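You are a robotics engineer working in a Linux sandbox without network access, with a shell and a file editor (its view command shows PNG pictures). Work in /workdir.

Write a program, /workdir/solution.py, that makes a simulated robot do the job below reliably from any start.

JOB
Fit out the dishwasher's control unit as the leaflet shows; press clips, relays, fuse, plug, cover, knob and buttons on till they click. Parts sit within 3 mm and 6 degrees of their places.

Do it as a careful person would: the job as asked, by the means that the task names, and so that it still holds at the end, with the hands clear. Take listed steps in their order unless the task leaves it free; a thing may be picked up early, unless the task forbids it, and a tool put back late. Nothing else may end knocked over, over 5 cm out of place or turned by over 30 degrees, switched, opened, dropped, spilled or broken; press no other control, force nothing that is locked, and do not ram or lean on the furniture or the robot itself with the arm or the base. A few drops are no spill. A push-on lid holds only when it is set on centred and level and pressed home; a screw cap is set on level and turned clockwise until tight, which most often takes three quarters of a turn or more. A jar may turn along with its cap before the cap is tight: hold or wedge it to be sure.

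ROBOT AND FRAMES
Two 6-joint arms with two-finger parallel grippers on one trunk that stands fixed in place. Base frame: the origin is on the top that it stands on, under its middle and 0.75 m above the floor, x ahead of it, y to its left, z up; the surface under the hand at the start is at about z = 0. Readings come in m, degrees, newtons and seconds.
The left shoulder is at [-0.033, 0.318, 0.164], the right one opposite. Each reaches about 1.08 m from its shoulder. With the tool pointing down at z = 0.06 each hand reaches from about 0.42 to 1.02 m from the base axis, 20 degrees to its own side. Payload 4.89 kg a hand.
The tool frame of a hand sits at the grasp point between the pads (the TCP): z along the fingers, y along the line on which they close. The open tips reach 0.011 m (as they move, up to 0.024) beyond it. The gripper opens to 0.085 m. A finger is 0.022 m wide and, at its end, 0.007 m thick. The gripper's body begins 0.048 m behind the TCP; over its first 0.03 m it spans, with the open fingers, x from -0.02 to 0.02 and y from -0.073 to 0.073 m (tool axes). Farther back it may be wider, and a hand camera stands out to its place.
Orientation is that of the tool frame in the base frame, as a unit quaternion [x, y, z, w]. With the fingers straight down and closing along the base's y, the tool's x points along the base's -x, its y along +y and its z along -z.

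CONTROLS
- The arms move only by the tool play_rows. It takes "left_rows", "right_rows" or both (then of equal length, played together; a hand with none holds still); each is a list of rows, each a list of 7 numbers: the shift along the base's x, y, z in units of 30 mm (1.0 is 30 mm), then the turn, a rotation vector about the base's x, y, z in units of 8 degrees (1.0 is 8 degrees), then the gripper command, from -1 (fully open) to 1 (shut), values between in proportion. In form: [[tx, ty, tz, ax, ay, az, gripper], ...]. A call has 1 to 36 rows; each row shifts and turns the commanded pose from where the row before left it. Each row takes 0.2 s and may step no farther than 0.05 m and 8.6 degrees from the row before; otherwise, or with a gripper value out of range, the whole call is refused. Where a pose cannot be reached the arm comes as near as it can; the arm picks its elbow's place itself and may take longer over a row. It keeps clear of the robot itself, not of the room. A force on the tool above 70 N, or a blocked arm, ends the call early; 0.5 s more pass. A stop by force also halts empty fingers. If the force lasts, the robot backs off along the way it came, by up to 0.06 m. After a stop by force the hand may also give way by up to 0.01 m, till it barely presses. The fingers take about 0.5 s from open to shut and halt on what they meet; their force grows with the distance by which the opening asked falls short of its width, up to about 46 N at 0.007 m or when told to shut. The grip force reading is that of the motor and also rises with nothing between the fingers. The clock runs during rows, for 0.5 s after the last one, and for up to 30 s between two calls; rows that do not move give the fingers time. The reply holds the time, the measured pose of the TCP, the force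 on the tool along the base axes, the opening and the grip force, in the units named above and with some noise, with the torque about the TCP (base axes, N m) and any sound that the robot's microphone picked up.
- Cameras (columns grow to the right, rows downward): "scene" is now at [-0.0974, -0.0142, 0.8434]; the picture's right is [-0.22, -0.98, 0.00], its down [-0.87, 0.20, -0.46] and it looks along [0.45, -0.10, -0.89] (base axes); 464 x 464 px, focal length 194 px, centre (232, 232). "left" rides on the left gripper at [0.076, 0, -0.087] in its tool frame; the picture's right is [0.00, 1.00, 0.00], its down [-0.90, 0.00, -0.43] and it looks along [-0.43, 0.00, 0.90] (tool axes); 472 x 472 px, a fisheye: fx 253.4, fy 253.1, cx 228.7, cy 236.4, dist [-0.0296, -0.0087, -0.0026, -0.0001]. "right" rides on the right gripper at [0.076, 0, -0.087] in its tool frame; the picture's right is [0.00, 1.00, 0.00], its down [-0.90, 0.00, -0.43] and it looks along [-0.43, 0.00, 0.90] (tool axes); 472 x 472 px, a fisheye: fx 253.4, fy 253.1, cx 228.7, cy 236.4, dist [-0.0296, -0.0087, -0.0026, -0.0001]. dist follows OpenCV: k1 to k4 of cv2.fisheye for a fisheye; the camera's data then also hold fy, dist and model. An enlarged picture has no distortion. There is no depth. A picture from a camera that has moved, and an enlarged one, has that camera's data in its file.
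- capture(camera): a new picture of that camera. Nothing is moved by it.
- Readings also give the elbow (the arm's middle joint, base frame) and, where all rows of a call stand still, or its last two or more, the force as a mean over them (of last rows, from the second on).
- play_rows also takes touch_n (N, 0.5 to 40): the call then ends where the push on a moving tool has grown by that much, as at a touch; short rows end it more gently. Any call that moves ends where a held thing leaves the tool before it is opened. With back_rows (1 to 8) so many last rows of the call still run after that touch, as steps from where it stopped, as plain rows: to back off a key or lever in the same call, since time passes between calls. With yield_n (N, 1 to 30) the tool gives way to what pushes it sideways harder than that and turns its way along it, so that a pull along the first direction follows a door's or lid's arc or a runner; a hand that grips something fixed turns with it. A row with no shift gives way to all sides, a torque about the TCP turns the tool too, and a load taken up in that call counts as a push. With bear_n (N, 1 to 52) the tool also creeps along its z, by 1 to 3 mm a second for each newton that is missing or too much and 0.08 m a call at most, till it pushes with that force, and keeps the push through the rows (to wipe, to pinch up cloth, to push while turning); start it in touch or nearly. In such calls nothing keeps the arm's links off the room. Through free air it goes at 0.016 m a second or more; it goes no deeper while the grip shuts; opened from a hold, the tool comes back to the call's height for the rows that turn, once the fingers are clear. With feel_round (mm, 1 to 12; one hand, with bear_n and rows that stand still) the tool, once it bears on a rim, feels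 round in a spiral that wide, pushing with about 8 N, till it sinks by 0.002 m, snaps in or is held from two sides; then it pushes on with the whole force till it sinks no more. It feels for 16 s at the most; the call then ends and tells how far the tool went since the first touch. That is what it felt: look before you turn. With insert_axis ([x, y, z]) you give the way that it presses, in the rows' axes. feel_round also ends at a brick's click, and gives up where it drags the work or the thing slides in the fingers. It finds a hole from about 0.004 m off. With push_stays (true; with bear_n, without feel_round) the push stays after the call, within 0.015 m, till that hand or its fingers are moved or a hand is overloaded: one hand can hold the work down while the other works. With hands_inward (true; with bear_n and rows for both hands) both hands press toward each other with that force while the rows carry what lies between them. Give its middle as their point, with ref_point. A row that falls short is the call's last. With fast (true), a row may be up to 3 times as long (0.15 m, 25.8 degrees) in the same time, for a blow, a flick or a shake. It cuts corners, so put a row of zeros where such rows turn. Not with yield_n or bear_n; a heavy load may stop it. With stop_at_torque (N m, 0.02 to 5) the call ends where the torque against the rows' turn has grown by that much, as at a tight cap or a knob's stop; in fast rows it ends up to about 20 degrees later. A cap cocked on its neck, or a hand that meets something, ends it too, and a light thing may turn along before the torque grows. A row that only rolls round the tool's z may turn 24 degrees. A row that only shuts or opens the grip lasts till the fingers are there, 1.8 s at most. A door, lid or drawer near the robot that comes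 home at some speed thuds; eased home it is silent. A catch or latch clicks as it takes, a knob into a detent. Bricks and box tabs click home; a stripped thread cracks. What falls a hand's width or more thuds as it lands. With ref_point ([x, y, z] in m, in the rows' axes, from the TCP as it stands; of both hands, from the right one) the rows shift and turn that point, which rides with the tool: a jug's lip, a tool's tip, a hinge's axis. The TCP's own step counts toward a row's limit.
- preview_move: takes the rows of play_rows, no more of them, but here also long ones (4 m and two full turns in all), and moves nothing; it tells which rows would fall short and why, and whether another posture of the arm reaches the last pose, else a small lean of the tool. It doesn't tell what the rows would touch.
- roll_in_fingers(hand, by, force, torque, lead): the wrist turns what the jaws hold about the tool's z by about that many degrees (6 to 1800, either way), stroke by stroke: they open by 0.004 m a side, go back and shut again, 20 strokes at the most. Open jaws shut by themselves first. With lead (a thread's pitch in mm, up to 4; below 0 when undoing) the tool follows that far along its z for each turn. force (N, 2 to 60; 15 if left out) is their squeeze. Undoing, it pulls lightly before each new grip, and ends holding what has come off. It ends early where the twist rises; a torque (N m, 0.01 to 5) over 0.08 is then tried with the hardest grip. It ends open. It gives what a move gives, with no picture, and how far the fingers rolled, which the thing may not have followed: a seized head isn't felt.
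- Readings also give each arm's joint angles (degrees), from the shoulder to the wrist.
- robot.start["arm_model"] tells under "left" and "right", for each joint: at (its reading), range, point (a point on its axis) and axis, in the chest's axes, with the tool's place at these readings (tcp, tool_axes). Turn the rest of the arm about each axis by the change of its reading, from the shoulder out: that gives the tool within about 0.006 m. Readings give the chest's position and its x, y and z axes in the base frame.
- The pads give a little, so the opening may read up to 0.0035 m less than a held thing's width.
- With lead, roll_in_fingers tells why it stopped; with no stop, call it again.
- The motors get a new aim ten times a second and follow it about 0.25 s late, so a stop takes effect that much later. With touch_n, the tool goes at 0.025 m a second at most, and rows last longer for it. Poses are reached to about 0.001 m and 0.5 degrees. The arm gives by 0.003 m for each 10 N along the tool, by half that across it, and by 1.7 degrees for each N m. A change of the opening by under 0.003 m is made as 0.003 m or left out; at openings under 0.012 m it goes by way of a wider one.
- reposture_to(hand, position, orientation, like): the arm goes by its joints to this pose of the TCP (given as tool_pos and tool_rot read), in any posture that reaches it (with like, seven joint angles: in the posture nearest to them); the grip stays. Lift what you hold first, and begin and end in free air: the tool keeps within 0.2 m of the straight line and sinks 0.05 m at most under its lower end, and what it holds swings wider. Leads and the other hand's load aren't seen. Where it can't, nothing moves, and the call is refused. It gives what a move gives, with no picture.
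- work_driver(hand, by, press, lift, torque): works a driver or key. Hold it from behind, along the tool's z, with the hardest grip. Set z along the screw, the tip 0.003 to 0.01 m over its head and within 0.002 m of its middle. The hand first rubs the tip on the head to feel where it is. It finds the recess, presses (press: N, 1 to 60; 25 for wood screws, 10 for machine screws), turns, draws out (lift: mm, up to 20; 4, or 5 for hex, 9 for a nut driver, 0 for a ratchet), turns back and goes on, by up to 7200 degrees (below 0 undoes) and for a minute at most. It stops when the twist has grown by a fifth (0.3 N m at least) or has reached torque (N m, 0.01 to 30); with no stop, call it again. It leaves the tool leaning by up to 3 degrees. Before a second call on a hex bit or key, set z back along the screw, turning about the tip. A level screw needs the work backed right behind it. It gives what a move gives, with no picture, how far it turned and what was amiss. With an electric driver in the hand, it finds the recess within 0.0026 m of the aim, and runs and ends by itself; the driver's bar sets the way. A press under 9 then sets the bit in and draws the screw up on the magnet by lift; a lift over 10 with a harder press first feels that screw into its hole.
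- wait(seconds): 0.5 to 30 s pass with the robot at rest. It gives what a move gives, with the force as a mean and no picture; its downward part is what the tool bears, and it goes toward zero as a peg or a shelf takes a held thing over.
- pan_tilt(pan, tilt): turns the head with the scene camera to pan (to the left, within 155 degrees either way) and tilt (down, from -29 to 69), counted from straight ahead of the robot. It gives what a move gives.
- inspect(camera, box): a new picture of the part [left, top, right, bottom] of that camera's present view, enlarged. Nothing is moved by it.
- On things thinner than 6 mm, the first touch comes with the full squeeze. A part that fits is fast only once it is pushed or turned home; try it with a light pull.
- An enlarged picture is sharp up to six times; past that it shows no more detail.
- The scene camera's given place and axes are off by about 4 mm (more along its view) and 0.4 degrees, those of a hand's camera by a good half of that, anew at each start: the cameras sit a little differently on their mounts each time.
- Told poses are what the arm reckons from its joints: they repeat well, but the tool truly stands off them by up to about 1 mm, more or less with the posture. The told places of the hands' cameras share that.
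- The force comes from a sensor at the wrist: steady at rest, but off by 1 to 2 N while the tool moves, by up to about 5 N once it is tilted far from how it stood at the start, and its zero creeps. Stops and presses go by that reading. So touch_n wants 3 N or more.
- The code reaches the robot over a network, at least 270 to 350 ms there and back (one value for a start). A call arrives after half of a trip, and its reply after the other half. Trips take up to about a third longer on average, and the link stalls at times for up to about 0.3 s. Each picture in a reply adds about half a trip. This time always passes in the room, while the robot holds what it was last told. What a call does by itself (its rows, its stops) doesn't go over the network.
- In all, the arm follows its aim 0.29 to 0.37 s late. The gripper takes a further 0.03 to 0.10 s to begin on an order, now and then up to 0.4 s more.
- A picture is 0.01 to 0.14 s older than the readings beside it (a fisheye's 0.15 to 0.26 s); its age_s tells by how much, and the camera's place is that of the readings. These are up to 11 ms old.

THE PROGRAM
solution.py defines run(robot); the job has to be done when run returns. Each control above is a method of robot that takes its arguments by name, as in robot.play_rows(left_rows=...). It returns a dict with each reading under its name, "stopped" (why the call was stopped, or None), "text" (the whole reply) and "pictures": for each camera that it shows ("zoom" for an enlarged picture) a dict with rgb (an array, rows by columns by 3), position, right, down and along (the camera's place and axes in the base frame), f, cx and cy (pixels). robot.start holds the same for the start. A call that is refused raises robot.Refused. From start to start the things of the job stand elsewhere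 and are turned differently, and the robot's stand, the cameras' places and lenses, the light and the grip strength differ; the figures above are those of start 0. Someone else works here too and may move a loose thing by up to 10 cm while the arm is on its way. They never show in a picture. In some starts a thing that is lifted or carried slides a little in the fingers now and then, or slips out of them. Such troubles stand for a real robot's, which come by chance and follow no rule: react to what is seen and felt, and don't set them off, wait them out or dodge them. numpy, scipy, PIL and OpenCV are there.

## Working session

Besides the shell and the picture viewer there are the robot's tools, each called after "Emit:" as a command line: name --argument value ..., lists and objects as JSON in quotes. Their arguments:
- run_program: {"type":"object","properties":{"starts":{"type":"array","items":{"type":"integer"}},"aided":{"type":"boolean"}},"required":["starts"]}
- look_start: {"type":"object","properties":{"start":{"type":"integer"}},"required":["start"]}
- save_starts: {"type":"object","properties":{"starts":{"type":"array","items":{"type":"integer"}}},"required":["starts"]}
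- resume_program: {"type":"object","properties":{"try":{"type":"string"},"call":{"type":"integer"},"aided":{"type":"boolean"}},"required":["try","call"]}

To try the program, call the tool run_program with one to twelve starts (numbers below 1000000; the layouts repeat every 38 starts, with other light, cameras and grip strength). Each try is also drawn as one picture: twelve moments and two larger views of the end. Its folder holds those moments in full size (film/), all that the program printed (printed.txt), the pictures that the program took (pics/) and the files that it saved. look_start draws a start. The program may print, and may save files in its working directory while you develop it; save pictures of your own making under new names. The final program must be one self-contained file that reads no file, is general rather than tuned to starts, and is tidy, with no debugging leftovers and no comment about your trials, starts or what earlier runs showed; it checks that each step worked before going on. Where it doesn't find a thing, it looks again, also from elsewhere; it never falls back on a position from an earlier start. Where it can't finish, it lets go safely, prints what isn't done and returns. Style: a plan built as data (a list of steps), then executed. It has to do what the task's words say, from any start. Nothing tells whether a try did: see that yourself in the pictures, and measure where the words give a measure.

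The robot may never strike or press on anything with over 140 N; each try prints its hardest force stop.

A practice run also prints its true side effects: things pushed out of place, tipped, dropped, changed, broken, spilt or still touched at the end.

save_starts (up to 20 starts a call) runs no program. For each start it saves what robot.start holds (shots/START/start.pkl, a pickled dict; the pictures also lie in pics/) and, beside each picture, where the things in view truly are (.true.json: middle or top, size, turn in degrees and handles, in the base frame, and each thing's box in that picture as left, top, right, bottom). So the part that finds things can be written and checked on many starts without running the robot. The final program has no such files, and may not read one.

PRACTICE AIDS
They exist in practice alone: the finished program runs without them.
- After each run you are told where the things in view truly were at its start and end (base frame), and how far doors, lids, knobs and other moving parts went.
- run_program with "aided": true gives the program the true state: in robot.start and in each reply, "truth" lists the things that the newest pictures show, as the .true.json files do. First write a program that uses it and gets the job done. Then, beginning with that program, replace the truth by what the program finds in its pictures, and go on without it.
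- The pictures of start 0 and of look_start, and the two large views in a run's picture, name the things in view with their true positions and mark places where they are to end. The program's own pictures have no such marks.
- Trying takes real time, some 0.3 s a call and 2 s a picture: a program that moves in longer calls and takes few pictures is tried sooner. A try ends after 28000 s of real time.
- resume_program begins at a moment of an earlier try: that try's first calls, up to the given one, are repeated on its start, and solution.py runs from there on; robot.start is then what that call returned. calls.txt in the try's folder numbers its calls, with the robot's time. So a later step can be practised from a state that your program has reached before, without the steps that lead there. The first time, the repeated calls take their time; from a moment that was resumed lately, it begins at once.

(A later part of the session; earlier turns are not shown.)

```bash
cd /workdir && cat src/h_hand.py src/i_finder.py
```

```text
# ------------------------------------------------------------------- hands

HOVER = 0.05
LEEWAY = 0.022  # kept free about a hand and its load on their way
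WRIST_RADIUS = 0.07


class Hand(Arm):
    """An arm that knows the scene: it finds its way, takes pictures, grips and lets go."""

    def __init__(self, robot, side, scene):
        super().__init__(robot, side)
        self.scene, self.camera = scene, Camera()
        self.partner, self.load, self.taken_at, self.width, self.weight = None, None, None, 0.0, 0.0
        self.foot = self.chain.points[0] * [1, 1, 0]
        self.rest = shift(0.40, self.foot[1] * 1.45, 0.32) @ DOWN
        scene.add_arm_foot(self.foot)

    @property
    def frame(self):
        return self.tool

    def reluctance(self, point):
        """Lower for the hand that is better placed to work at a point."""
        resting = apart(self.tool, self.rest)[0] < 0.01
        return np.linalg.norm(point - self.foot) + (0.12 if resting else 0)

    def room(self, tool, opening, obstacles, margin=0):
        """How far the hand is from the obstacles at this pose; negative if it cannot be there."""
        joints = self.chain.solve(tool, margin)
        if joints is None:
            return -1.0
        wrist, reach = self.chain.forward(joints)[1][3:5], WRIST_RADIUS + FAR
        clear = min(thing.shape.distance(apply(inv(thing.frame), wrist), reach)
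                    for thing in obstacles if thing not in self.scene.fixtures)
        return min(clear - WRIST_RADIUS, room_for(hand_shape(opening), tool, obstacles))

    def room_on_way(self, tool, obstacles=None):
        """The room about the hand as it is now, with its load."""
        obstacles = obstacles or self.scene.obstacles()
        if self.load is None:
            return self.room(tool, max(self.opening, self.gap), obstacles)
        return min(self.room(tool, self.gap, obstacles), room_for(self.load.shape, tool @ self.load.local, obstacles))

    def routes(self, goal):
        """Clear ways to a pose: up, across and down, the lowest first."""
        obstacles = self.scene.obstacles()

        def clear(poses, room):
            return all(self.room_on_way(step, obstacles) > room for step in poses)

        ends = [self.room_on_way(end, obstacles) for end in (self.tool, goal)]
        first, last = (min(0.7 * LEEWAY, 0.7 * room, room) - 2 * MM for room in ends)
        for height in min(self.tool[2, 3], goal[2, 3]) + np.array([0, 0.03, 0.06, 0.1, 0.15, 0.22, 0.3]):
            start, end = (shift(z=max(0.0, height - frame[2, 3])) @ frame for frame in (self.tool, goal))
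            up, down = straight(self.tool, start), straight(end, goal)
            for outward in (0.0, 0.1):
                across = self.sweep(start, end)
                if across:
                    bow = np.sin(np.linspace(0, np.pi, len(across) + 1)[1:]) * min(outward, 0.008 * len(across))
                    across = [shift(x=x) @ step for x, step in zip(bow, across)]
                    if clear(across[:-1], LEEWAY) and clear(up, first) and clear(down, last):
                        yield up + across + down

    def make_way(self):
        """Sends the other hand to its rest."""
        other = self.partner
        if apart(other.tool, other.rest)[0] > 0.01:
            other.go(other.rest)

    def travel(self, goal):
        self.make_way()
        self.go(goal)

    def go(self, goal):
        way = next((way for way in itertools.islice(self.routes(goal), 6) if self.reaches(way)), None)
        if way is None:
            raise NoWay(f'the {self.side} hand finds no way')
        self.move(way + [goal] * 2)

    def move(self, poses, **options):
        """Moves through poses where nothing should be met."""
        stopped = self.play(poses, **options)
        self.check_load()
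        if stopped:
            raise Trouble(f'the {self.side} hand was stopped: {stopped}')

    def slide(self, goal):
        self.move(straight(self.tool, goal, 0.02) + [goal] * 2)

    def rise(self):
        self.slide(shift(z=HOVER) @ self.tool)

    def lower(self, goal, beyond=0.0, force=5.0):
        """Lines up with a pose and comes down to it slowly, till a touch; returns how far short of it it is."""
        lined_up, end = shift(z=min(0.03, (self.tool[2, 3] - goal[2, 3]) * 0.7)) @ goal, shift(z=-beyond) @ goal
        self.play(straight(self.tool, lined_up, 4 * MM, 2) + straight(lined_up, end, 4 * MM), touch_n=float(force))
        self.check_load()
        return self.tool[2, 3] - goal[2, 3]

    def bear(self, force):
        """Pushes along the fingers and gives way sideways, so that nothing jams."""
        self.move([self.tool] * 5, bear_n=force, yield_n=2)

    def press(self):
        """Presses harder and harder till it clicks, then eases off."""
        for force in (20, 36, 52, 52):
            if not self.clicked:
                self.bear(force)
        self.bear(2)

    def check_load(self):
        if self.load is not None and self.gap < 0.5 * self.width:
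            lost, self.load = self.load, None
            lost.ride_on(None)
            below = hull_of(self.scene.standing(but=[lost])).heights(lost.middle[None])[0]
            lost.seen_at(shift(z=below - apply(lost.frame, lost.shape.corners)[:, 2].min()) @ lost.frame)
            lost.examined = False
            raise Trouble(f'the {lost.name} slipped out')

    def take(self, thing, grip):
        """Shuts the fingers on a thing, which they centre between them, and lifts it."""
        unloaded = self.force
        self.set_opening(0.0)
        if not -4.5 * MM < self.gap - grip.width < 2.5 * MM:
            self.set_opening(max(self.gap, grip.width) + 8 * MM)
            raise Trouble(f'the fingers did not get hold of the {thing.name}')
        off = apply(inv(self.tool) @ thing.frame, grip.pose[:3, 3])
        thing.carrier, thing.local = self, shift(off[0], 0, off[2]) @ inv(grip.pose)
        self.load, self.taken_at, self.width = thing, self.tool, grip.width
        self.rise()
        self.weight = max(0.0, unloaded[2] - self.force[2])

    def let_go(self, opening):
        self.load.ride_on(None)
        self.load.examined, self.load = False, None
        self.set_opening(opening)
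        self.rise()

    def view(self, point, radius, of_load=False):
        """A picture of the ball about a point."""
        hulls = [hand_shape(max(self.gap, 0)).hull.placed(self.tool)]
        if self.load is not None and not of_load:
            hulls.append(hull_of(thing for thing in self.scene.things.values() if thing.root is self.load))
        return View(self.picture(point, radius), self.camera, Hull.joined(hulls))


# ----------------------------------------------------------------- finding

OUTLOOKS = [  # where the hands stand to look over the table: at first, and when they look again
    {'right': [(0.38, -0.42), (0.38, -0.20)], 'left': [(0.38, 0.25), (0.38, 0.03)]},
    {'right': [(0.48, -0.53), (0.48, -0.31), (0.48, -0.09)], 'left': [(0.48, 0.35), (0.48, 0.13)]},
    {'right': [(0.32, -0.55), (0.32, -0.30), (0.32, -0.09)], 'left': [(0.32, 0.37), (0.32, 0.13)]},
]
FURNITURE = {  # ranges of x, y and heading for what stands flat on the table
    'board': ((0.2, 0.44), (-0.3, 0.15), (-110, -69, 2.5)),
    'leaflet': ((0.48, 0.8), (-0.4, 0.2), (-114, -65, 3)),
}
ANYWHERE = ((0.06, 0.6), (-0.66, 0.5), (0, 360, 10))
SIGHTS = np.array([[0.014, 0.055, 0.172], [-0.051, -0.055, 0.172], [-0.051, 0.055, 0.172], [0.014, -0.055, 0.172]])


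def aimed(rot, sight, point):
    """The tool's pose with this turn, from whose camera a point lies along a sight in the tool's axes."""
    return pose(point - rot[:3, :3] @ (CAMERA_ON_TOOL[:3, 3] + sight), rot[:3, :3])


class Finder:
    """Finds the things with the hands' cameras, and keeps the scene up to date."""

    def __init__(self, scene, hands):
        self.scene, self.hands, self.alarms = scene, hands, Counter()

    def past_others(self, views, thing):
        others = hull_of(self.scene.standing(but=[thing]))
        return [view.past(others) for view in views]

    def begin(self):
        """Looks over the table, and learns on the way how each camera sits and sees."""
        views = self.overview(OUTLOOKS[0])
        for hand in self.hands:
            hand.camera.balance([view for view in views if view.camera is hand.camera])
        self.find_large(views)
        for hand in sorted(self.hands, key=lambda hand: hand.reluctance(self.scene.board.middle), reverse=True):
            self.calibrate(hand)
        self.find_large(views)
        self.find_small(views)

    def survey(self, outlooks):
        views = self.overview(outlooks)
        self.find_large(views)
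        self.find_small(views)

    def overview(self, outlooks):
        views = []
        for hand in self.hands:
            for x, y in outlooks[hand.side]:
                try:
                    hand.travel(shift(x, y, 0.32) @ DOWN)
                except NoWay:
                    continue
                views += [hand.view(np.array([x + ahead, y, 0]), 0.15) for ahead in (-0.18, 0.02)]
        return views

    def find_large(self, views):
        """Finds the large things that lie open to view."""
        large = [thing for thing in self.scene.things.values() if not thing.shape.tumbles and not thing.held]
        covered = [thing.carrier for thing in large] + [self.scene['card']] * (self.scene['cover'].carrier is not None)
        found = []
        for thing in (thing for thing in reversed(large) if thing not in covered):
            shape, flat = thing.shape, thing.name in FURNITURE
            xs, ys, headings = FURNITURE.get(thing.name, ANYWHERE)
            height = 0.0 if flat else 9 * MM if thing.carrier is None else thing.frame[2, 3]
            middles = lattice(xs, ys, 0.012)[0] + Z * (height + shape.middle[2])
            frames = spread(shape, [turn('z', angle) for angle in np.arange(*headings)], middles)
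            frames = search(shape, frames, views, (8, 5, 3), rise=0.0 if flat else 0.6, keep=10)
            screen = hull_of(found)
            fits = [refine(shape, frame, [view.past(screen) for view in views], (5, 4, 3, 2), (0, 0, flat, flat, flat, 0))
                    for frame in [*frames[:2], *([thing.frame] if thing.local is not None else [])]]
            frame, agree = max(fits, key=lambda fit: fit[1])
            if agree > 0.3:
                thing.seen_at(frame)
                thing.examined = False
                found.append(thing)

    def find_small(self, views):
        """Gives each loose small part its likeliest place, and other guesses to try."""
        loose = [thing for thing in self.scene.things.values() if thing.shape.tumbles and thing.carrier is None]
        others = self.scene.standing(but=loose)
        ground = lattice(*ANYWHERE[:2], 4 * MM)[0]
        ground[:, 2] = hull_of(others).heights(ground)
        for shape in dict.fromkeys(thing.shape for thing in loose):
            twins = [thing for thing in loose if thing.shape is shape]
            guesses = self.spots(shape, ground[ground[:, 2] < 0.065], views, others)
            for thing, frame in itertools.zip_longest(twins, guesses[:len(twins)]):
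                thing.local, thing.guesses, thing.examined = frame, guesses[len(twins):len(twins) + 2], False

    def spots(self, shape, ground, views, others):
        """Poses, well apart, at which the views show something like the shape; the best first."""
        masks = [apply(thing.frame, np.vstack([solid.lower, solid.upper]))
                 for thing in others if thing is not self.scene.board for solid in thing.shape.solids
                 if not solid.flat and (solid.colour not in ('black', 'green') or solid.colour == shape.colour)]
        middles, coloured = ground + Z * shape.size.min() / 2, np.zeros(len(ground))
        for view in views:
            evidence, local = Evidence(view, 3, masks), apply(inv(view.pose), middles)
            cells = evidence.cells(*(local[:, :2] / np.maximum(local[:, 2:], 0.01)).T)
            coloured = np.maximum(coloured, evidence.maps[..., list(COLOURS).index(shape.colour)][cells])
        middles = middles[coloured > 0.35]
        if not len(middles):
            return []
        turns = resting_turns(shape, 45) if len(middles) < 5000 else [np.eye(4)]
        frames, found = search(shape, spread(shape, turns, middles), views, (3, 2), masks, keep=32), []
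        for frame in frames:
            if all(np.linalg.norm(apply(frame, shape.middle) - apply(f, shape.middle)) > shape.radius for f in found):
                found.append(frame)
        return found

    def calibrate(self, hand):
        """Fits the camera's mount to views of the nearer of card and cover from several slants."""
        known = [self.scene[name] for name in ('card', 'cover') if self.scene[name].local is not None]
        thing, views = min(known, key=lambda thing: np.linalg.norm(thing.middle - hand.foot)), []
        slants = [turn('x', 25), turn('x', -25), turn('y', 22), turn('y', -15), turn('z', 70), turn('z', -70)]
        for slant, aside in zip(slants, itertools.cycle((0.04, -0.04))):
            for distance in (0.21, 0.27):
                try:
                    hand.travel(aimed(slant @ DOWN, np.array([-0.06, aside, distance]), thing.middle))
                except NoWay:
                    continue
                views.append(hand.view(thing.middle, thing.shape.radius * 0.9))
                break
        views, mount = self.past_others(views, thing), hand.camera.mount_error
        frame, agree = refine(thing.shape, thing.frame, views, (6, 5, 4, 3, 2, 1.5, 1, 0.8, 0.6), calibrate=True)
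        if agree > 0.4:
            thing.seen_at(frame)
        else:
            hand.camera.mount_error = mount

    def views_of(self, thing):
        """Close views of a thing, one after the other, each from a new side."""
        point, seen = thing.middle, []
        radius, scale = (0.036, 1.0) if thing.shape.tumbles else (thing.shape.radius * 0.88, 1.5)
        screen = hull_of(self.scene.standing(but=[thing]) if thing.shape.tumbles else [])
        for hand in sorted(self.hands, key=lambda hand: hand.reluctance(point)):
            for farther, angle, sight in itertools.product((1, 1.4), (0, 45, -45, 90, -90, 135, -135), SIGHTS):
                tool = aimed(turn('z', angle) @ DOWN, sight * scale * farther, point)
                eye = (tool @ CAMERA_ON_TOOL)[:3, 3]
                if (any(unit(eye - point) @ other > np.cos(np.radians(30)) for other in seen)
                        or screen.hides(point[None] + Z * radius / 3, eye)[0] or hand.room_on_way(tool) < 0.015):
                    continue
                try:
                    hand.travel(tool)
                except NoWay:
                    continue
                seen.append(unit(eye - point))
                yield hand.view(point, radius)

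    def examine(self, thing):
        """Looks at a thing closely; returns whether it is there, and its pose is then exact."""
        more, shape = self.views_of(thing), thing.shape
        views = self.past_others(list(itertools.islice(more, 2)), thing)
        if len(views) < 2:
            return False
        if shape.tumbles:
            frame, quality, lead = identify(shape, thing.frame, views)
            while 0.35 < quality and (quality < 0.6 or lead < 0.1) and len(views) < 4 and (view := next(more, None)):
                views += self.past_others([view], thing)
                frame, quality, lead = identify(shape, thing.frame, views)
        else:
            frame, quality = refine(shape, thing.frame, views, (6, 4, 3, 2, 1.2, 0.8, 0.6))
        if shape.tumbles or frame[2, 3] < 0.015:
            frame = at_rest(shape, frame, views, hull_of([self.scene.board]))
        sunk = shape.tumbles and room_for(shape, frame, [self.scene.board, self.scene.table]) < -4 * MM
        thing.examined = quality > 0.5 and not sunk
        if not thing.examined:
            return False
        if shape.is_round:  # it shows no heading, so it is given the board's
            frame = frame @ turn('z', heading(self.scene.board.frame[:3, 0] @ frame[:3, :3]))
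        thing.seen_at(frame)
        for twin in self.scene.standing(but=[thing]):
            if twin.shape is shape and twin.carrier is None and np.linalg.norm(twin.middle - thing.middle) < 0.012:
                twin.local = None
        return True

    def locate(self, thing):
        """Makes sure where a thing is: looks for it again, and from elsewhere, if it is not where it was."""
        for outlooks in OUTLOOKS + [None]:
            if thing.local is not None and (thing.examined or self.examine(thing)):
                return
            while thing.guesses:
                thing.local = thing.guesses.pop(0)
                if self.examine(thing):
                    return
            if thing.shape.tumbles:
                thing.local = None
            if outlooks:
                self.survey(outlooks)
        raise Trouble(f'the {thing.name} is nowhere to be seen')

    @staticmethod
    def follow_load(hand, view):
        """Corrects the pose of what a hand holds, if a view shows that it has slid in the fingers."""
        load, axes, small = hand.load, hand.tool[:3, :3], hand.load.shape.tumbles
        frame, agree = refine(load.shape, load.frame, [view], (1.6, 1.2, 0.8, 0.6), (0.02, 0.03, 0.01, 1, 1, 1), axes)
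        fits = [(frame, agree + 0.07 * small)]
        for drop, angle in itertools.product((0, 3, 6), (0, -12, 12) if small else (0, -3, 3)):
            start = shift(z=-drop * MM) @ hand.tool @ turn('y', angle) @ load.local
            fits.append(refine(load.shape, start, [view], (2, 1.6, 1.2, 0.8, 0.6) if small else (4, 3, 2, 1.2, 0.8, 0.6),
                               (0.02, 0.03, 0.01, 0.03, 0, 0.03), axes))
        frame, agree = max(fits, key=lambda fit: fit[1])
        if agree > 0.45 and not load.shape.alike(frame, load.frame, 1.2 * MM, 2 if small else 0.7):
            load.seen_at(frame)

    def confirm(self, thing, view):
        """Corrects a thing's pose by one more view, if that shows enough of it; raises Trouble if it has been moved.

        A single view is not believed a third time in a row against what close looks have shown.
        """
        views, firm = self.past_others([view], thing), 0.1 if thing.shape.tumbles else 0.01
        match = match_edges(thing.shape, thing.frame, view, MM)
        if match is None or len(match[0]) < 40:
            return
        frame, agree = refine(thing.shape, thing.frame, views, (3, 2, 1.2, 0.8, 0.6), (0, 0, firm, firm, firm, 0))
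        self.alarms[thing] = 0 if agree > 0.45 else self.alarms[thing] + 1
        if agree > 0.45:
            thing.seen_at(frame)
        elif self.alarms[thing] % 3:
            thing.examined = False
            raise Trouble(f'the {thing.name} is not where it was')
```

```bash
cd /workdir && ls runs | tail -12; cat dev/lg.sh dev/tr.sh; dev/lg.sh 025_start20 120 365 200
```

```text
024_start20
024_start27
024_start3
024_start8
025_start1
025_start13
025_start15
025_start20
025_start27
025_start3
025_start32
025_start8
#!/bin/bash
# lg.sh run from to : notes only, with call numbers
awk -v a=${2:-0} -v b=${3:-99999} '{if($1+0>0)n=$1+0; if($1=="#"&&n>=a&&n<=b){$1=n; print}}' /workdir/runs/$1*/trace.txt | cut -c1-${4:-150}
#!/bin/bash
# tr.sh run from to : compact trace
grep -v ' inspect ' /workdir/runs/$1*/trace.txt | sed -e 's/stopped in row \([0-9]*\) ([a-z]* hand): the force on the tool changed by as much as was asked.*got/TOUCH r\1/' -e "s/{'stopp.*//" | awk -v a=${2:-0} -v b=${3:-99999} '{if($1+0>0)n=$1+0; if(n>=a&&n<=b)print}' | cut -c1-${4:-230}
124 grip [0. 0. 0.] [0. 0. 0.] err[-0.1, 0.7, -0.5] lean0/0 yaw-90/-160.0
125 confirm card 0.87 err[0.4, -0.6, -1.8] lean0/0 yaw-90/-90.0
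126 short 8.6
133 confirm first clip 0.91 err[0.1, 1.8, 2.6] lean0/0 yaw-81/-159.0
134 short -2.9
136 pressed True
138 confirm card 0.77 err[-0.4, -0.7, -1.6] lean0/0 yaw-90/-90.0
138 confirm first clip 0.9 err[0.3, 0.0, -0.7] lean0/0 yaw-82/-159.0
138 STEP first clip True saved s3 00:10:37 cpu40
138 move r second clip w15 o29 lean 0>0 up0 to [ 312. -212. 30.] 0.2s
143 confirm second clip 0.93 err[-0.2, -0.3, 0.0] lean0/0 yaw-88/45.0
144 short -0.7
149 grip [0. 0. 0.] [0. 0. 0.] err[0.1, 0.4, -0.3] lean0/0 yaw-90/44.0
150 confirm card 0.93 err[0.3, -0.0, -1.7] lean0/0 yaw-90/-90.0
151 short 9.2
152 TROUBLE second clip: the second clip does not find its way into its seat
156 short -0.1
164 examine card 2 0.79 err[0.2, 0.2, -1.8] lean0/0 yaw-90/-90.0
170 examine second clip 2 [0.92 0.23] err[0.2, -0.1, -0.0] lean0/0 yaw-90/46.0
170 move r second clip w15 o29 lean 0>0 up0 to [ 313. -211. 30.] 0.2s
176 confirm second clip 0.92 err[0.8, -0.4, -0.0] lean0/0 yaw-89/46.0
177 short -0.4
183 grip [0. 0. 0.] [0. 0. 0.] err[1.5, 0.3, -0.1] lean0/0 yaw-90/45.0
184 confirm card 0.93 err[-0.1, -0.0, -1.5] lean0/0 yaw-90/-90.0
185 short 8.2
192 confirm second clip 0.93 err[1.2, -0.2, 0.2] lean0/0 yaw-89/44.0
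193 short -0.5
195 pressed True
197 confirm card 0.92 err[0.8, -0.1, -1.5] lean0/0 yaw-90/-90.0
197 confirm second clip 0.91 err[0.2, -0.2, -0.6] lean0/0 yaw-87/44.0
197 STEP second clip True saved s4 00:13:21 cpu43
203 examine first blue relay 2 [0.91 0.43] err[-0.3, 0.2, -0.5] lean90/90 yaw-38/-38.0
209 examine orange relay 2 [0.91 0.54] err[0.8, 0.4, -1.6] lean90/90 yaw126/126.0
209 move r first blue relay w28 o35 lean 40>50 up0 to [ 390. -346. 9.] 0.3s
215 confirm first blue relay 0.95 err[-0.5, 0.5, -0.5] lean90/90 yaw-38/-38.0
216 short -0.1
221 grip [-1.5 -0.1 1.9] [-0.1 1. 0.1] err[-1.3, -2.4, -0.9] lean1/0 yaw-30/-30.0
222 short -1.0
230 examine first blue relay 2 [0.95 0.46] err[0.6, -0.1, -0.8] lean0/0 yaw150/-30.0
230 move r first blue relay w17 o31 lean 0>0 up0 to [301. -79. 26.] 0.0s
235 confirm first blue relay 0.95 err[0.3, -0.2, -0.8] lean0/0 yaw150/-30.0
236 short -0.6
241 grip [0. 0. 0.] [0. 0. 0.] err[-0.3, -0.3, -0.9] lean0/0 yaw90/-90.0
242 confirm card 0.95 err[0.4, 0.4, -1.8] lean0/0 yaw-90/-90.0
243 short 6.0
250 confirm first blue relay 0.47 err[-0.2, 3.9, -0.6] lean0/23 yaw90/-90.0
251 short 4.9
251 TROUBLE first blue relay: the fingers did not meet the first blue relay where it was seen
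258 examine card 2 0.79 err[0.1, 0.2, -1.7] lean0/0 yaw-90/-90.0
267 examine first blue relay 3 [0.92 0.41] err[0.1, 0.5, -0.5] lean22/22 yaw-91/-90.0
267 move r first blue relay w17 o31 lean 22>0 up0 to [301. -79. 26.] 0.0s
272 confirm first blue relay 0.95 err[-0.2, 0.5, -0.5] lean22/22 yaw-91/-90.0
273 short -0.7
278 grip [0. 0. 0.] [0. 0. 0.] err[0.7, 0.2, -0.5] lean0/0 yaw-90/-90.0
279 confirm card 0.87 err[0.5, -0.2, -1.6] lean0/0 yaw-90/-90.0
280 short 5.7
287 confirm first blue relay 0.58 err[0.2, -3.3, -0.3] lean0/22 yaw-90/-90.0
288 short 4.4
288 TROUBLE first blue relay: the fingers did not meet the first blue relay where it was seen
295 examine card 2 0.79 err[0.1, 0.3, -1.6] lean0/0 yaw-90/-90.0
304 examine first blue relay 3 [0.87 0.37] err[0.4, 0.4, -1.1] lean20/22 yaw90/-90.0
304 move r first blue relay w17 o31 lean 20>0 up0 to [301. -79. 26.] 0.0s
309 confirm first blue relay 0.92 err[0.1, -0.0, -1.1] lean20/22 yaw90/-90.0
310 short -0.8
315 grip [0. 0. 0.] [0. 0. 0.] err[0.5, 0.7, -1.0] lean0/2 yaw90/-90.0
316 confirm card 0.95 err[0.7, 0.3, -1.8] lean0/0 yaw-90/-90.0
317 short 5.6
324 confirm first blue relay 0.5 err[0.9, -5.6, -0.7] lean0/23 yaw90/-90.0
325 short 4.9
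325 TROUBLE first blue relay: the fingers did not meet the first blue relay where it was seen
332 examine card 2 0.79 err[1.0, 0.2, -1.7] lean0/0 yaw-90/-90.0
338 examine first blue relay 2 [0.92 0.46] err[0.1, 0.4, -1.2] lean21/23 yaw-90/-90.0
338 move r first blue relay w17 o31 lean 21>0 up0 to [301. -79. 26.] 0.0s
343 confirm first blue relay 0.89 err[-0.3, -0.3, -1.1] lean21/23 yaw-90/-90.0
344 short 0.8
349 grip [0. 0. 0.] [0. 0. 0.] err[0.3, -0.4, -1.6] lean0/2 yaw-91/-91.0
350 confirm card 0.9 err[0.1, -0.5, -1.7] lean0/0 yaw-90/-90.0
351 short 5.3
358 confirm first blue relay 0.72 err[-0.2, -1.0, -0.9] lean0/19 yaw-90/-90.0
359 short 4.2
359 TROUBLE first blue relay: the fingers did not meet the first blue relay where it was seen
360 STEP first blue relay False saved s5 00:19:49 cpu59
```

```bash
cd /workdir && cat src/f_arm.py src/g_scene.py; cat dev/harness.py
```

```text
# -------------------------------------------------------------------- arms

WIDEST = 0.085
CAMERA_ON_TOOL = pose([0.076, 0, -0.087], np.array([[0, 1, 0], [-0.9036, 0, -0.4284], [-0.4284, 0, 0.9036]]).T)


class Chain:
    """The joints of one arm."""

    def __init__(self, model, chest):
        self.used = [i for i, axis in enumerate(model['axis']) if any(axis)]
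        self.zero = np.array(model['at'])[self.used]
        self.low, self.high = np.array(model['range'])[self.used].T
        self.points = np.array(model['point'])[self.used] + chest
        self.axes = unit(np.array(model['axis'])[self.used])
        axes = Rotation.from_matrix(np.array(model['tool_axes']).T).as_matrix()
        self.tool = pose(np.array(model['tcp']) + chest, axes)

    def forward(self, joints):
        """The tool's pose, and a point and the axis of each joint."""
        turns = Rotation.from_rotvec(self.axes * (joints - self.zero)[:, None], degrees=True).as_matrix()
        frame, points, axes = np.eye(4), [], []
        for point, axis, rot in zip(self.points, self.axes, turns):
            points.append(apply(frame, point))
            axes.append(frame[:3, :3] @ axis)
            frame = frame @ pose(point - rot @ point, rot)
        return frame @ self.tool, np.array(points), np.array(axes)

    def solve(self, goal, margin=5.0):
        """The joint angles for a tool pose, elbow up, or None if it is out of reach."""
        joints = np.array([heading(goal[:3, 3] - self.points[0]) * self.axes[0, 2], 0, 110, 110, 90, 0])
        tool, _, axes = self.forward(joints)
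        joints[5] = axes[5, 2] * (heading(goal[:3, 1]) - heading(tool[:3, 1]))
        for _ in range(25):
            tool, points, axes = self.forward(joints)
            gap, spin = between(tool, goal)
            if np.linalg.norm(gap) < 1e-4 and np.linalg.norm(spin) < 0.02:
                joints[5] = (joints[5] + 180) % 360 - 180
                inside = np.all(joints > self.low + margin) and np.all(joints < self.high - margin)
                return joints if inside and 20 < joints[4] < 160 else None
            jacobian = np.hstack([np.cross(axes, tool[:3, 3] - points), axes]).T
            step = np.degrees(np.linalg.lstsq(jacobian, np.r_[gap, np.radians(spin)], rcond=1e-4)[0])
            joints = joints + step * min(1, 25 / np.abs(step).max())
        return None


def straight(start, goal, step=0.04, angle=7.0):
    """The poses that lead straight from start to goal, a row's length apart."""
    gap, spin = between(start, goal)
    count = int(max(1, np.ceil(np.linalg.norm(gap) / step), np.ceil(np.linalg.norm(spin) / angle)))
    return [pose(start[:3, 3] + gap * t, Rotation.from_rotvec(spin * t, degrees=True).as_matrix() @ start[:3, :3])
            for t in np.arange(1, count + 1) / count]


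class Arm:
    """One arm with its gripper and camera: what it reads, and its plain moves."""

    def __init__(self, robot, side):
        self.robot, self.side = robot, side
        self.chain = Chain(robot.start['arm_model'][side], np.array(robot.start['chest position']))
        self.lens = robot.start['pictures'][side]
        self.opening, self.clicked = WIDEST, False
        self.note(robot.start)

    def note(self, reply):
        self.reply = reply
        self.tool = pose(reply[self.side + '_tool_pos'], Rotation.from_quat(reply[self.side + '_tool_rot']).as_matrix())
        self.joints = np.array(reply[self.side + '_joint angles'])[self.chain.used]
        self.gap = reply[self.side + '_finger_gap']
        self.force = np.array(reply[self.side + '_force'])
        self.clicked = self.clicked or any(sound in str(reply.get('heard')) for sound in ('snap', 'click'))

    def rows(self, poses):
        steps = [between(a, b) for a, b in zip([self.tool] + poses, poses)]
        grip = float(np.clip(1 - 2 * self.opening / WIDEST, -1, 1))
        return {self.side + '_rows': [[*(gap / 0.03).tolist(), *(spin / 8).tolist(), grip] for gap, spin in steps]}

    def play(self, poses, **options):
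        """Moves through the poses; returns why it was stopped, if it was."""
        poses = [step for start, end in zip([self.tool] + poses, poses) for step in straight(start, end, 0.045, 8)]
        for first in range(0, len(poses), 36):
            self.note(self.robot.play_rows(**self.rows(poses[first:first + 36]), **options))
            if self.reply['stopped']:
                break
        return self.reply['stopped']

    def reaches(self, poses):
        """Whether the robot itself says that it can move through the poses."""
        every = int(np.ceil(len(poses) / 36))
        try:
            return 'every row is in reach' in self.robot.preview_move(**self.rows(poses[::-every][::-1]))
        except self.robot.Refused:
            return False

    def sweep(self, start, goal):
        """The poses from start to goal, turning the way round that the wrist allows."""
        first, last = self.chain.solve(start, margin=-5), self.chain.solve(goal)
        if first is None or last is None:
            return None
        if np.array_equal(start[:3, :3], self.tool[:3, :3]):
            first[5] += 360 * round((self.joints[5] - first[5]) / 360)
        way = np.linspace(0, 1, 2 + int(np.abs(last - first).max() / 30))[1:-1]
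        stops = [start] + [pose(start[:3, 3] * (1 - t) + goal[:3, 3] * t,
                                self.chain.forward(first + t * (last - first))[0][:3, :3]) for t in way] + [goal]
        return [step for a, b in zip(stops, stops[1:]) for step in straight(a, b)]

    def set_opening(self, opening):
        self.opening = opening
        self.play([self.tool] * 3)

    def picture(self, point, radius):
        """An enlarged picture of the ball about a point."""
        local = apply(inv(self.tool @ CAMERA_ON_TOOL), point)
        ball = local + radius * np.vstack([np.eye(3), -np.eye(3)])
        off_axis = np.arctan2(np.hypot(ball[:, 0], ball[:, 1]), ball[:, 2])[:, None]
        bent = off_axis * (1 + self.lens['dist'][0] * off_axis ** 2 + self.lens['dist'][1] * off_axis ** 4)
        pixels = unit(ball[:, :2]) * bent * self.lens['f'] + [self.lens['cx'], self.lens['cy']]
        width = len(self.lens['rgb'])
        size = int(np.clip(np.ptp(pixels, axis=0).max(), width / 6, width * 0.7))
        left, top = np.clip((pixels.min(0) + pixels.max(0) - size) / 2, 0, width - size).astype(int).tolist()
        return self.robot.inspect(camera=self.side, box=[left, top, left + size, top + size])['pictures']['zoom']


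# ------------------------------------------------------------------- scene

FAR = 0.04  # wider gaps than this are not told apart


class Thing:
    """A thing and where it is: on the table, in a hand, or fitted to another thing."""

    def __init__(self, name, shape, frame=None, carrier=None):
        self.name, self.shape = name, shape
        self.carrier, self.local = carrier, frame
        self.examined, self.clicked, self.guesses = False, False, []

    @property
    def frame(self):
        return self.local if self.carrier is None else self.carrier.frame @ self.local

    @property
    def middle(self):
        return apply(self.frame, self.shape.middle)

    @property
    def held(self):
        return self.carrier.held if isinstance(self.carrier, Thing) else self.carrier is not None

    @property
    def root(self):
        return self.carrier.root if isinstance(self.carrier, Thing) else self

    def ride_on(self, carrier):
        """From now on the thing moves with this hand or thing, or with none."""
        frame, self.carrier = self.frame, carrier
        self.local = frame if carrier is None else inv(carrier.frame) @ frame

    def seen_at(self, frame):
        """Takes a new pose; what the thing is fitted to goes along."""
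        if isinstance(self.carrier, Thing):
            self.carrier.seen_at(frame @ inv(self.local))
        else:
            self.local = frame if self.carrier is None else inv(self.carrier.frame) @ frame


def room_for(shape, frame, obstacles):
    """How far a shape at this pose is from the obstacles, at least."""
    points, middle, least = apply(frame, shape.probes), apply(frame, shape.middle), FAR
    for thing in obstacles:
        if np.linalg.norm(thing.middle - middle) < thing.shape.radius + shape.radius + least:
            there = thing.frame
            least = thing.shape.distance(apply(inv(there), points), least)
            least = shape.distance(apply(inv(frame) @ there, thing.shape.probes), least)
    return least


def hull_of(things):
    return Hull.joined([thing.shape.hull.placed(thing.frame) for thing in things])


def lattice(xs, ys, step):
    """Rows (x, y, 0) that cover the ranges, and how many there are along x and along y."""
    x, y = np.meshgrid(np.arange(*xs, step), np.arange(*ys, step), indexing='ij')
    return np.c_[x.ravel(), y.ravel(), np.zeros(x.size)], x.shape


class Scene:
    """The things on the table, as far as they are known."""

    def __init__(self, shapes):
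        self.things = {name: Thing(name, shape) for name, shape in shapes.items()}
        self.board = self.things['board']
        self.table = Thing('table', Shape([Solid(rect(2000, 2000), -50, 0, plain=True)], 8), np.eye(4))
        self.fixtures = []
        beyond_ends = [Solid(rect(300, 500, side * 535, 50), 0, 65, plain=True) for side in (-1, 1)]
        self.clutter = Thing('clutter', Shape(beyond_ends, 8), np.eye(4), self.board)

    def __getitem__(self, name):
        return self.things[name]

    def add_arm_foot(self, point):
        self.fixtures.append(Thing('arm', Shape([Solid(circle(190), 0, 230, plain=True)], 8), shift(*point[:2])))

    def standing(self, but=()):
        """All that is known to stand on the table."""
        known = [thing for thing in self.things.values() if thing.local is not None and not thing.held]
        return [thing for thing in known + self.fixtures if thing not in but]

    def obstacles(self, but=(), wary=True):
        """What a hand can run into; if wary, also whatever may lie beyond the board's ends."""
        wary = wary and self.board.local is not None
        return self.standing(but) + [self.table] + ([self.clutter] if wary else [])

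    def free_spots(self, but, count=14):
        """Points on the board or the table with most level room about them."""
        step = 5 * MM
        points, size = lattice((-0.385, 0.385), (-0.21, 0.17), step)
        points = apply(self.board.frame, points)
        kept = Thing('place', self['housing'].shape, HOUSING_ON_BOARD, self.board)
        points[:, 2] = hull_of(self.standing(but) + [kept]).heights(points)
        taken = np.float32(points[:, 2] > self.board.frame[2, 3] + 10 * MM).reshape(size)
        on_board = (points[:, 2] > 4 * MM).reshape(size)

        def away_from(mask):
            return cv2.distanceTransform(np.pad(np.uint8(mask == 0), 1), cv2.DIST_L2, 5)[1:-1, 1:-1] * step

        room = np.minimum(away_from(taken), 2 * np.where(on_board, away_from(~on_board), away_from(on_board))).ravel()
        cramped = points[:, 0] < 0.2
        for arm in self.fixtures:
            cramped |= np.linalg.norm((points - arm.middle)[:, :2], axis=1) < 0.32
        room[cramped] = np.minimum(room[cramped] * 0.7, 0.035)
        spots = []
        for i in np.argsort(-room):
            if len(spots) < count and room[i] > 0.03 and all(np.linalg.norm(points[i] - s) > 0.04 for s in spots):
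                spots.append(points[i])
        return spots
"""dev only: logging proxy, truth comparison, checkpoints"""
import sys,pickle,time,os,resource
sys.path.insert(0,'/workdir/dev')
import core
from core import *
np.set_printoptions(suppress=True,linewidth=200,precision=2)
class Proxy:
    def __init__(s,robot):
        s._r=robot; s.start=robot.start; s.Refused=robot.Refused; s.n=0; s.f=open('trace.txt','w',buffering=1); s.truth={}; s.last=robot.start; s._tr(robot.start)
    def _tr(s,r):
        if isinstance(r,dict) and r.get('truth'): s.truth=r['truth']
    def __getattr__(s,name):
        fn=getattr(s._r,name)
        def call(**k):
            s.n+=1
            try: r=fn(**k)
            except s.Refused as e:
                s.f.write(f'{s.n} {name} REFUSED {e}\n'); raise
            s._tr(r)
            if name=='preview_move':
                if 'every row is in reach' not in r: s.f.write(f"{s.n} preview {list(k)[0][0]} {r['text'][:230]!r}\n")
            elif name=='inspect': s.f.write(f"{s.n} inspect {k}\n")
            else:
                d='left' if 'left_rows' in k or k.get('hand')=='left' else 'right'
                o={a:b for a,b in k.items() if 'rows' not in a}
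                new={a:b for a,b in r.items() if a not in s.start and 'joints allow' not in a and 'mean force' not in a and a not in('pictures','truth')}
                s.f.write(f"{s.n} t{r['clock']} {d[0]} n{len(k.get(d+'_rows',[]))} {o or ''} p{np.round(np.array(r[d+'_tool_pos'])*1000,1).tolist()} f{r[d+'_force']} g{r[d+'_finger_gap']*1000:.1f} {r['stopped'] or ''} {new or ''}\n")
                s.last=r
            return r
        return call
def say(px,*a):
    m=' '.join(str(x) for x in a); px.f.write('# '+m+'\n')
KEY={'housing':'housing','card':'card','cover':'cover','board':'board','leaflet':'leaflet','first clip':'clip','second clip':'clip','first blue relay':'blue relay','second blue relay':'blue relay'}
def err(px,t,frame=None):
    f=t.frame if frame is None else frame; m=apply(f,t.shape.middle)
    c=[x for x in px.truth or [] if KEY.get(t.name,t.name) in x['name'] and 'centre' in x]
    if not c: return ''
    x=min(c,key=lambda x:np.linalg.norm(m-x['centre']))
    return 'err%s lean%.0f/%s yaw%.0f/%s'%(np.round((m-x['centre'])*1000,1).tolist(),lean(f[:3,2]),x.get('tilt'),heading(f[:3,0]),x.get('yaw'))
def save(F,name):
    st={'things':{n:(getattr(t.carrier,'name',getattr(t.carrier,'side',None)),t.local,t.examined) for n,t in F.scene.things.items()},
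        'hands':[(h.camera.__dict__,h.chain,{k:v for k,v in h.lens.items()},h.opening) for h in F.hands]}
    pickle.dump(st,open(name,'wb'))
def restore(px,name,k=0):
    st=pickle.load(open(name,'rb')); s0=pickle.load(open(f'/workdir/shots/{k}/start.pkl','rb'))
    px.start=dict(px.start,arm_model=s0['arm_model'],pictures=s0['pictures'])
    F=Fitter(px)
    for h,(c,ch,lens,op) in zip(F.hands,st['hands']): h.camera.__dict__.update(c); h.chain=ch; h.lens=lens; h.opening=op
    for n,(c,l,e) in st['things'].items():
        t=F.scene[n]; t.carrier=F.scene[c] if c else None; t.local=l; t.examined=e
    return F
def instrument(px):
    def wrap(cls,name,after):
        fn=getattr(cls,name)
        def w(*a,**k):
            t=time.process_time(); r=fn(*a,**k); after(r,time.process_time()-t,*a,**k); return r
        setattr(cls,name,w)
    last={}
    def r_after(r,dt,shape,*a,**k): last['ag']=r[1]; last['nv']=len(a[1])
    def i_after(r,dt,*a,**k): last['id']=r[1:]
    wrap(core,'refine',r_after); wrap(core,'identify',i_after)
    cnt=[0]; vl=open('views.pkl','wb',buffering=0)
    def v_after(r,dt,h,*a,**k):
        r.idx=cnt[0]; cnt[0]+=1; r.truth=px.truth; r.tool=h.tool
    wrap(Hand,'view',v_after)
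    def note(kind,name,prior,views,res):
        pickle.dump(dict(kind=kind,name=name,prior=prior,n=px.n,res=res,truth=px.truth,views=[(v.idx,dict(v.camera.__dict__),v.hand.planes,v.screen.planes,v.tool) for v in views]),vl)
    rf,idf=core.refine,core.identify; depth=[0]
    def nm(shape): return [k for k,s in px.shapes.items() if s is shape][0]
    def refine2(shape,frame,views,*a,**k):
        r=rf(shape,frame,views,*a,**k)
        if not depth[0] and len(views)<7: note('refine',nm(shape),frame,views,r)
        return r
    def identify2(shape,m,views):
        depth[0]+=1; r=idf(shape,m,views); depth[0]-=1; note('identify',nm(shape),m,views,r); return r
    core.refine,core.identify=refine2,identify2
    def keep(r,dt): px.shapes=r
    wrap(core,'all_shapes',keep)
    wrap(Finder,'examine',lambda r,dt,s,t:say(px,'examine',t.name,last['nv'] if r else 'FAILED',np.round(last['id'] if t.shape.tumbles else last['ag'],2),err(px,t)))
    wrap(Finder,'confirm',lambda r,dt,s,t,v,*a,**k:say(px,'  confirm',t.name,round(last['ag'],2),err(px,t)))
    fl=Finder.follow_load
    def follow(hand,view):
        b=hand.load.frame; depth[0]+=1; fl(hand,view); depth[0]-=1; a=hand.load.frame; note('load',nm(hand.load.shape),b,[view],(a,0)); m=hand.load.shape.middle
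        say(px,'  grip',np.round((apply(a,m)-apply(b,m))@hand.tool[:3,:3]*1e3,1),np.round(between(b,a)[1]@hand.tool[:3,:3],1),err(px,hand.load))
    Finder.follow_load=staticmethod(follow)
    wrap(Hand,'lower',lambda r,dt,s,*a,**k:say(px,'  short %.1f'%(r*1e3)))
    wrap(Hand,'press',lambda r,dt,s,*a,**k:say(px,'  pressed',s.clicked))
    wrap(Finder,'calibrate',lambda r,dt,s,h:say(px,'calib',h.side,round(last['ag'],2),h.camera.mount_error[:3,3]*1000,between(np.eye(4),h.camera.mount_error)[1]))
    def mv(r,dt,s,t,*a):
        if r is None: say(px,'  no move',t.name,'%.1fs'%dt) if dt>.05 else None; return
        say(px,'  move',r.hand.side[0],t.name,'w%.0f o%.0f lean %.0f>%.0f up%.0f to'%(r.grip.width*1e3,r.opening*1e3,lean(-(t.frame@r.grip.pose)[:3,2]),lean(-(r.target@r.grip.pose)[:3,2]),lean(r.target[:3,2])),(r.target[:3,3]*1000).round(),'%.1fs'%dt)
    wrap(Planner,'direct',mv); wrap(Planner,'staging',mv)

def main(robot,state=None,first=0,last=99):
    px=Proxy(robot); instrument(px)
    core.print=lambda *a:(print(px.n,*a),say(px,'TROUBLE',*a))
    if state: F=restore(px,state)
    else:
        F=Fitter(px); F.finder.begin(); save(F,'s0.pkl'); say(px,'SAVED s0')
    for i,st in list(enumerate(PLAN))[first:last]:
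        ok=F.carry_out(st); save(F,f's{i+1}.pkl'); say(px,'STEP',st.part,ok,f'saved s{i+1}',time.strftime('%H:%M:%S'),'cpu%.0f'%time.process_time())
        if not ok: break
    F.withdraw(); print('END',st.part,ok,'cpu%.0f'%time.process_time(),'rss',resource.getrusage(0).ru_maxrss//1000)
    return F
```

```bash
cd /workdir && dev/tr.sh 025_start20 240 252 260; dev/tr.sh 025_start20 277 289 260; dev/tr.sh 025_start20 348 360 260; ls runs/025_start20 runs/025_start20/pics | head -30
```

```text
240 t470.4 r n16  p[300.9, -79.4, 113.5] f[0.0, -0.6, -0.2] g16.9  
#   grip [0. 0. 0.] [0. 0. 0.] err[-0.3, -0.3, -0.9] lean0/0 yaw90/-90.0
#   confirm card 0.95 err[0.4, 0.4, -1.8] lean0/0 yaw-90/-90.0
243 t475.3 r n14 {'touch_n': 6.5} p[300.6, -79.0, 69.2] f[-0.5, 1.1, -2.4] g16.9 TOUCH r14"}
#   short 6.0
244 t477.5 r n5 {'bear_n': 9, 'yield_n': 2} p[300.7, -78.9, 68.8] f[-3.5, 0.7, 8.8] g16.9  
245 t479.7 r n3  p[300.7, -79.0, 68.8] f[-1.4, 0.0, 1.0] g21.6  
246 t481.8 r n5  p[299.3, -79.3, 116.0] f[-0.6, 0.2, 0.1] g21.6  
249 t484.9 r n5  p[301.2, -79.0, 133.8] f[-0.1, 0.1, -1.1] g0.0  
#   confirm first blue relay 0.47 err[-0.2, 3.9, -0.6] lean0/23 yaw90/-90.0
251 t489.3 r n15 {'touch_n': 5.0} p[300.9, -79.8, 88.0] f[-0.4, 0.1, 0.4] g0.0 TOUCH r15"}
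#   short 4.9
# TROUBLE first blue relay: the fingers did not meet the first blue relay where it was seen
252 t491.6 r n6  p[300.7, -80.1, 137.5] f[-0.2, -0.3, 0.7] g0.0  
277 t534.1 r n8  p[301.7, -79.3, 114.0] f[-0.3, 0.0, 0.0] g16.9  
#   grip [0. 0. 0.] [0. 0. 0.] err[0.7, 0.2, -0.5] lean0/0 yaw-90/-90.0
#   confirm card 0.87 err[0.5, -0.2, -1.6] lean0/0 yaw-90/-90.0
280 t539.0 r n14 {'touch_n': 5.7} p[300.5, -79.9, 69.5] f[-0.4, -0.1, -2.2] g16.9 TOUCH r14"}
#   short 5.7
281 t541.0 r n5 {'bear_n': 9, 'yield_n': 2} p[300.7, -79.9, 69.2] f[-2.7, 0.5, 7.9] g16.9  
282 t543.2 r n3  p[300.7, -80.0, 69.1] f[-1.1, -0.4, 0.1] g21.6  
283 t545.3 r n5  p[299.7, -80.4, 115.7] f[0.0, -0.4, -0.7] g21.6  
286 t548.3 r n5  p[301.3, -80.0, 134.1] f[-0.6, 0.0, 0.1] g0.0  
#   confirm first blue relay 0.58 err[0.2, -3.3, -0.3] lean0/22 yaw-90/-90.0
288 t552.8 r n15 {'touch_n': 5.0} p[301.2, -77.1, 87.8] f[-0.4, -0.5, 0.9] g0.0 TOUCH r15"}
#   short 4.4
# TROUBLE first blue relay: the fingers did not meet the first blue relay where it was seen
289 t554.8 r n5  p[300.9, -77.1, 138.1] f[-0.8, -0.4, -0.2] g0.0  
348 t661.0 r n8  p[301.4, -78.4, 115.5] f[-0.7, 0.5, -0.1] g16.9  
#   grip [0. 0. 0.] [0. 0. 0.] err[0.3, -0.4, -1.6] lean0/2 yaw-91/-91.0
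#   confirm card 0.9 err[0.1, -0.5, -1.7] lean0/0 yaw-90/-90.0
351 t665.9 r n14 {'touch_n': 6.6} p[300.3, -79.8, 70.5] f[-0.5, -1.0, -2.3] g16.9 TOUCH r14"}
#   short 5.3
352 t667.9 r n5 {'bear_n': 9, 'yield_n': 2} p[300.4, -79.9, 70.2] f[-2.5, -0.4, 8.3] g16.9  
353 t670.2 r n3  p[300.4, -79.8, 70.2] f[-0.7, -1.1, 0.5] g21.6  
354 t672.2 r n5  p[299.6, -80.7, 117.7] f[-0.8, -0.9, -0.3] g21.6  
357 t675.3 r n5  p[300.7, -80.0, 132.8] f[-0.8, 0.0, -0.7] g0.0  
#   confirm first blue relay 0.72 err[-0.2, -1.0, -0.9] lean0/19 yaw-90/-90.0
359 t679.8 r n15 {'touch_n': 5.0} p[300.7, -76.8, 87.1] f[-0.2, -0.5, 1.1] g0.0 TOUCH r15"}
#   short 4.2
# TROUBLE first blue relay: the fingers did not meet the first blue relay where it was seen
360 t681.8 r n5  p[300.7, -76.8, 137.2] f[-0.4, 0.1, -0.6] g0.0  
# STEP first blue relay False saved s5 00:19:49 cpu59
runs/025_start20:
calls.txt
film
film.png
pics
printed.txt
s0.pkl
s1.pkl
s2.pkl
s3.pkl
s4.pkl
s5.pkl
solution.py
trace.txt
views.pkl

runs/025_start20/pics:
000_left.json
000_left.png
000_right.json
000_right.png
000_scene.json
000_scene.png
006_zoom.json
006_zoom.png
007_zoom.json
007_zoom.png
011_zoom.json
011_zoom.png
012_zoom.json
```

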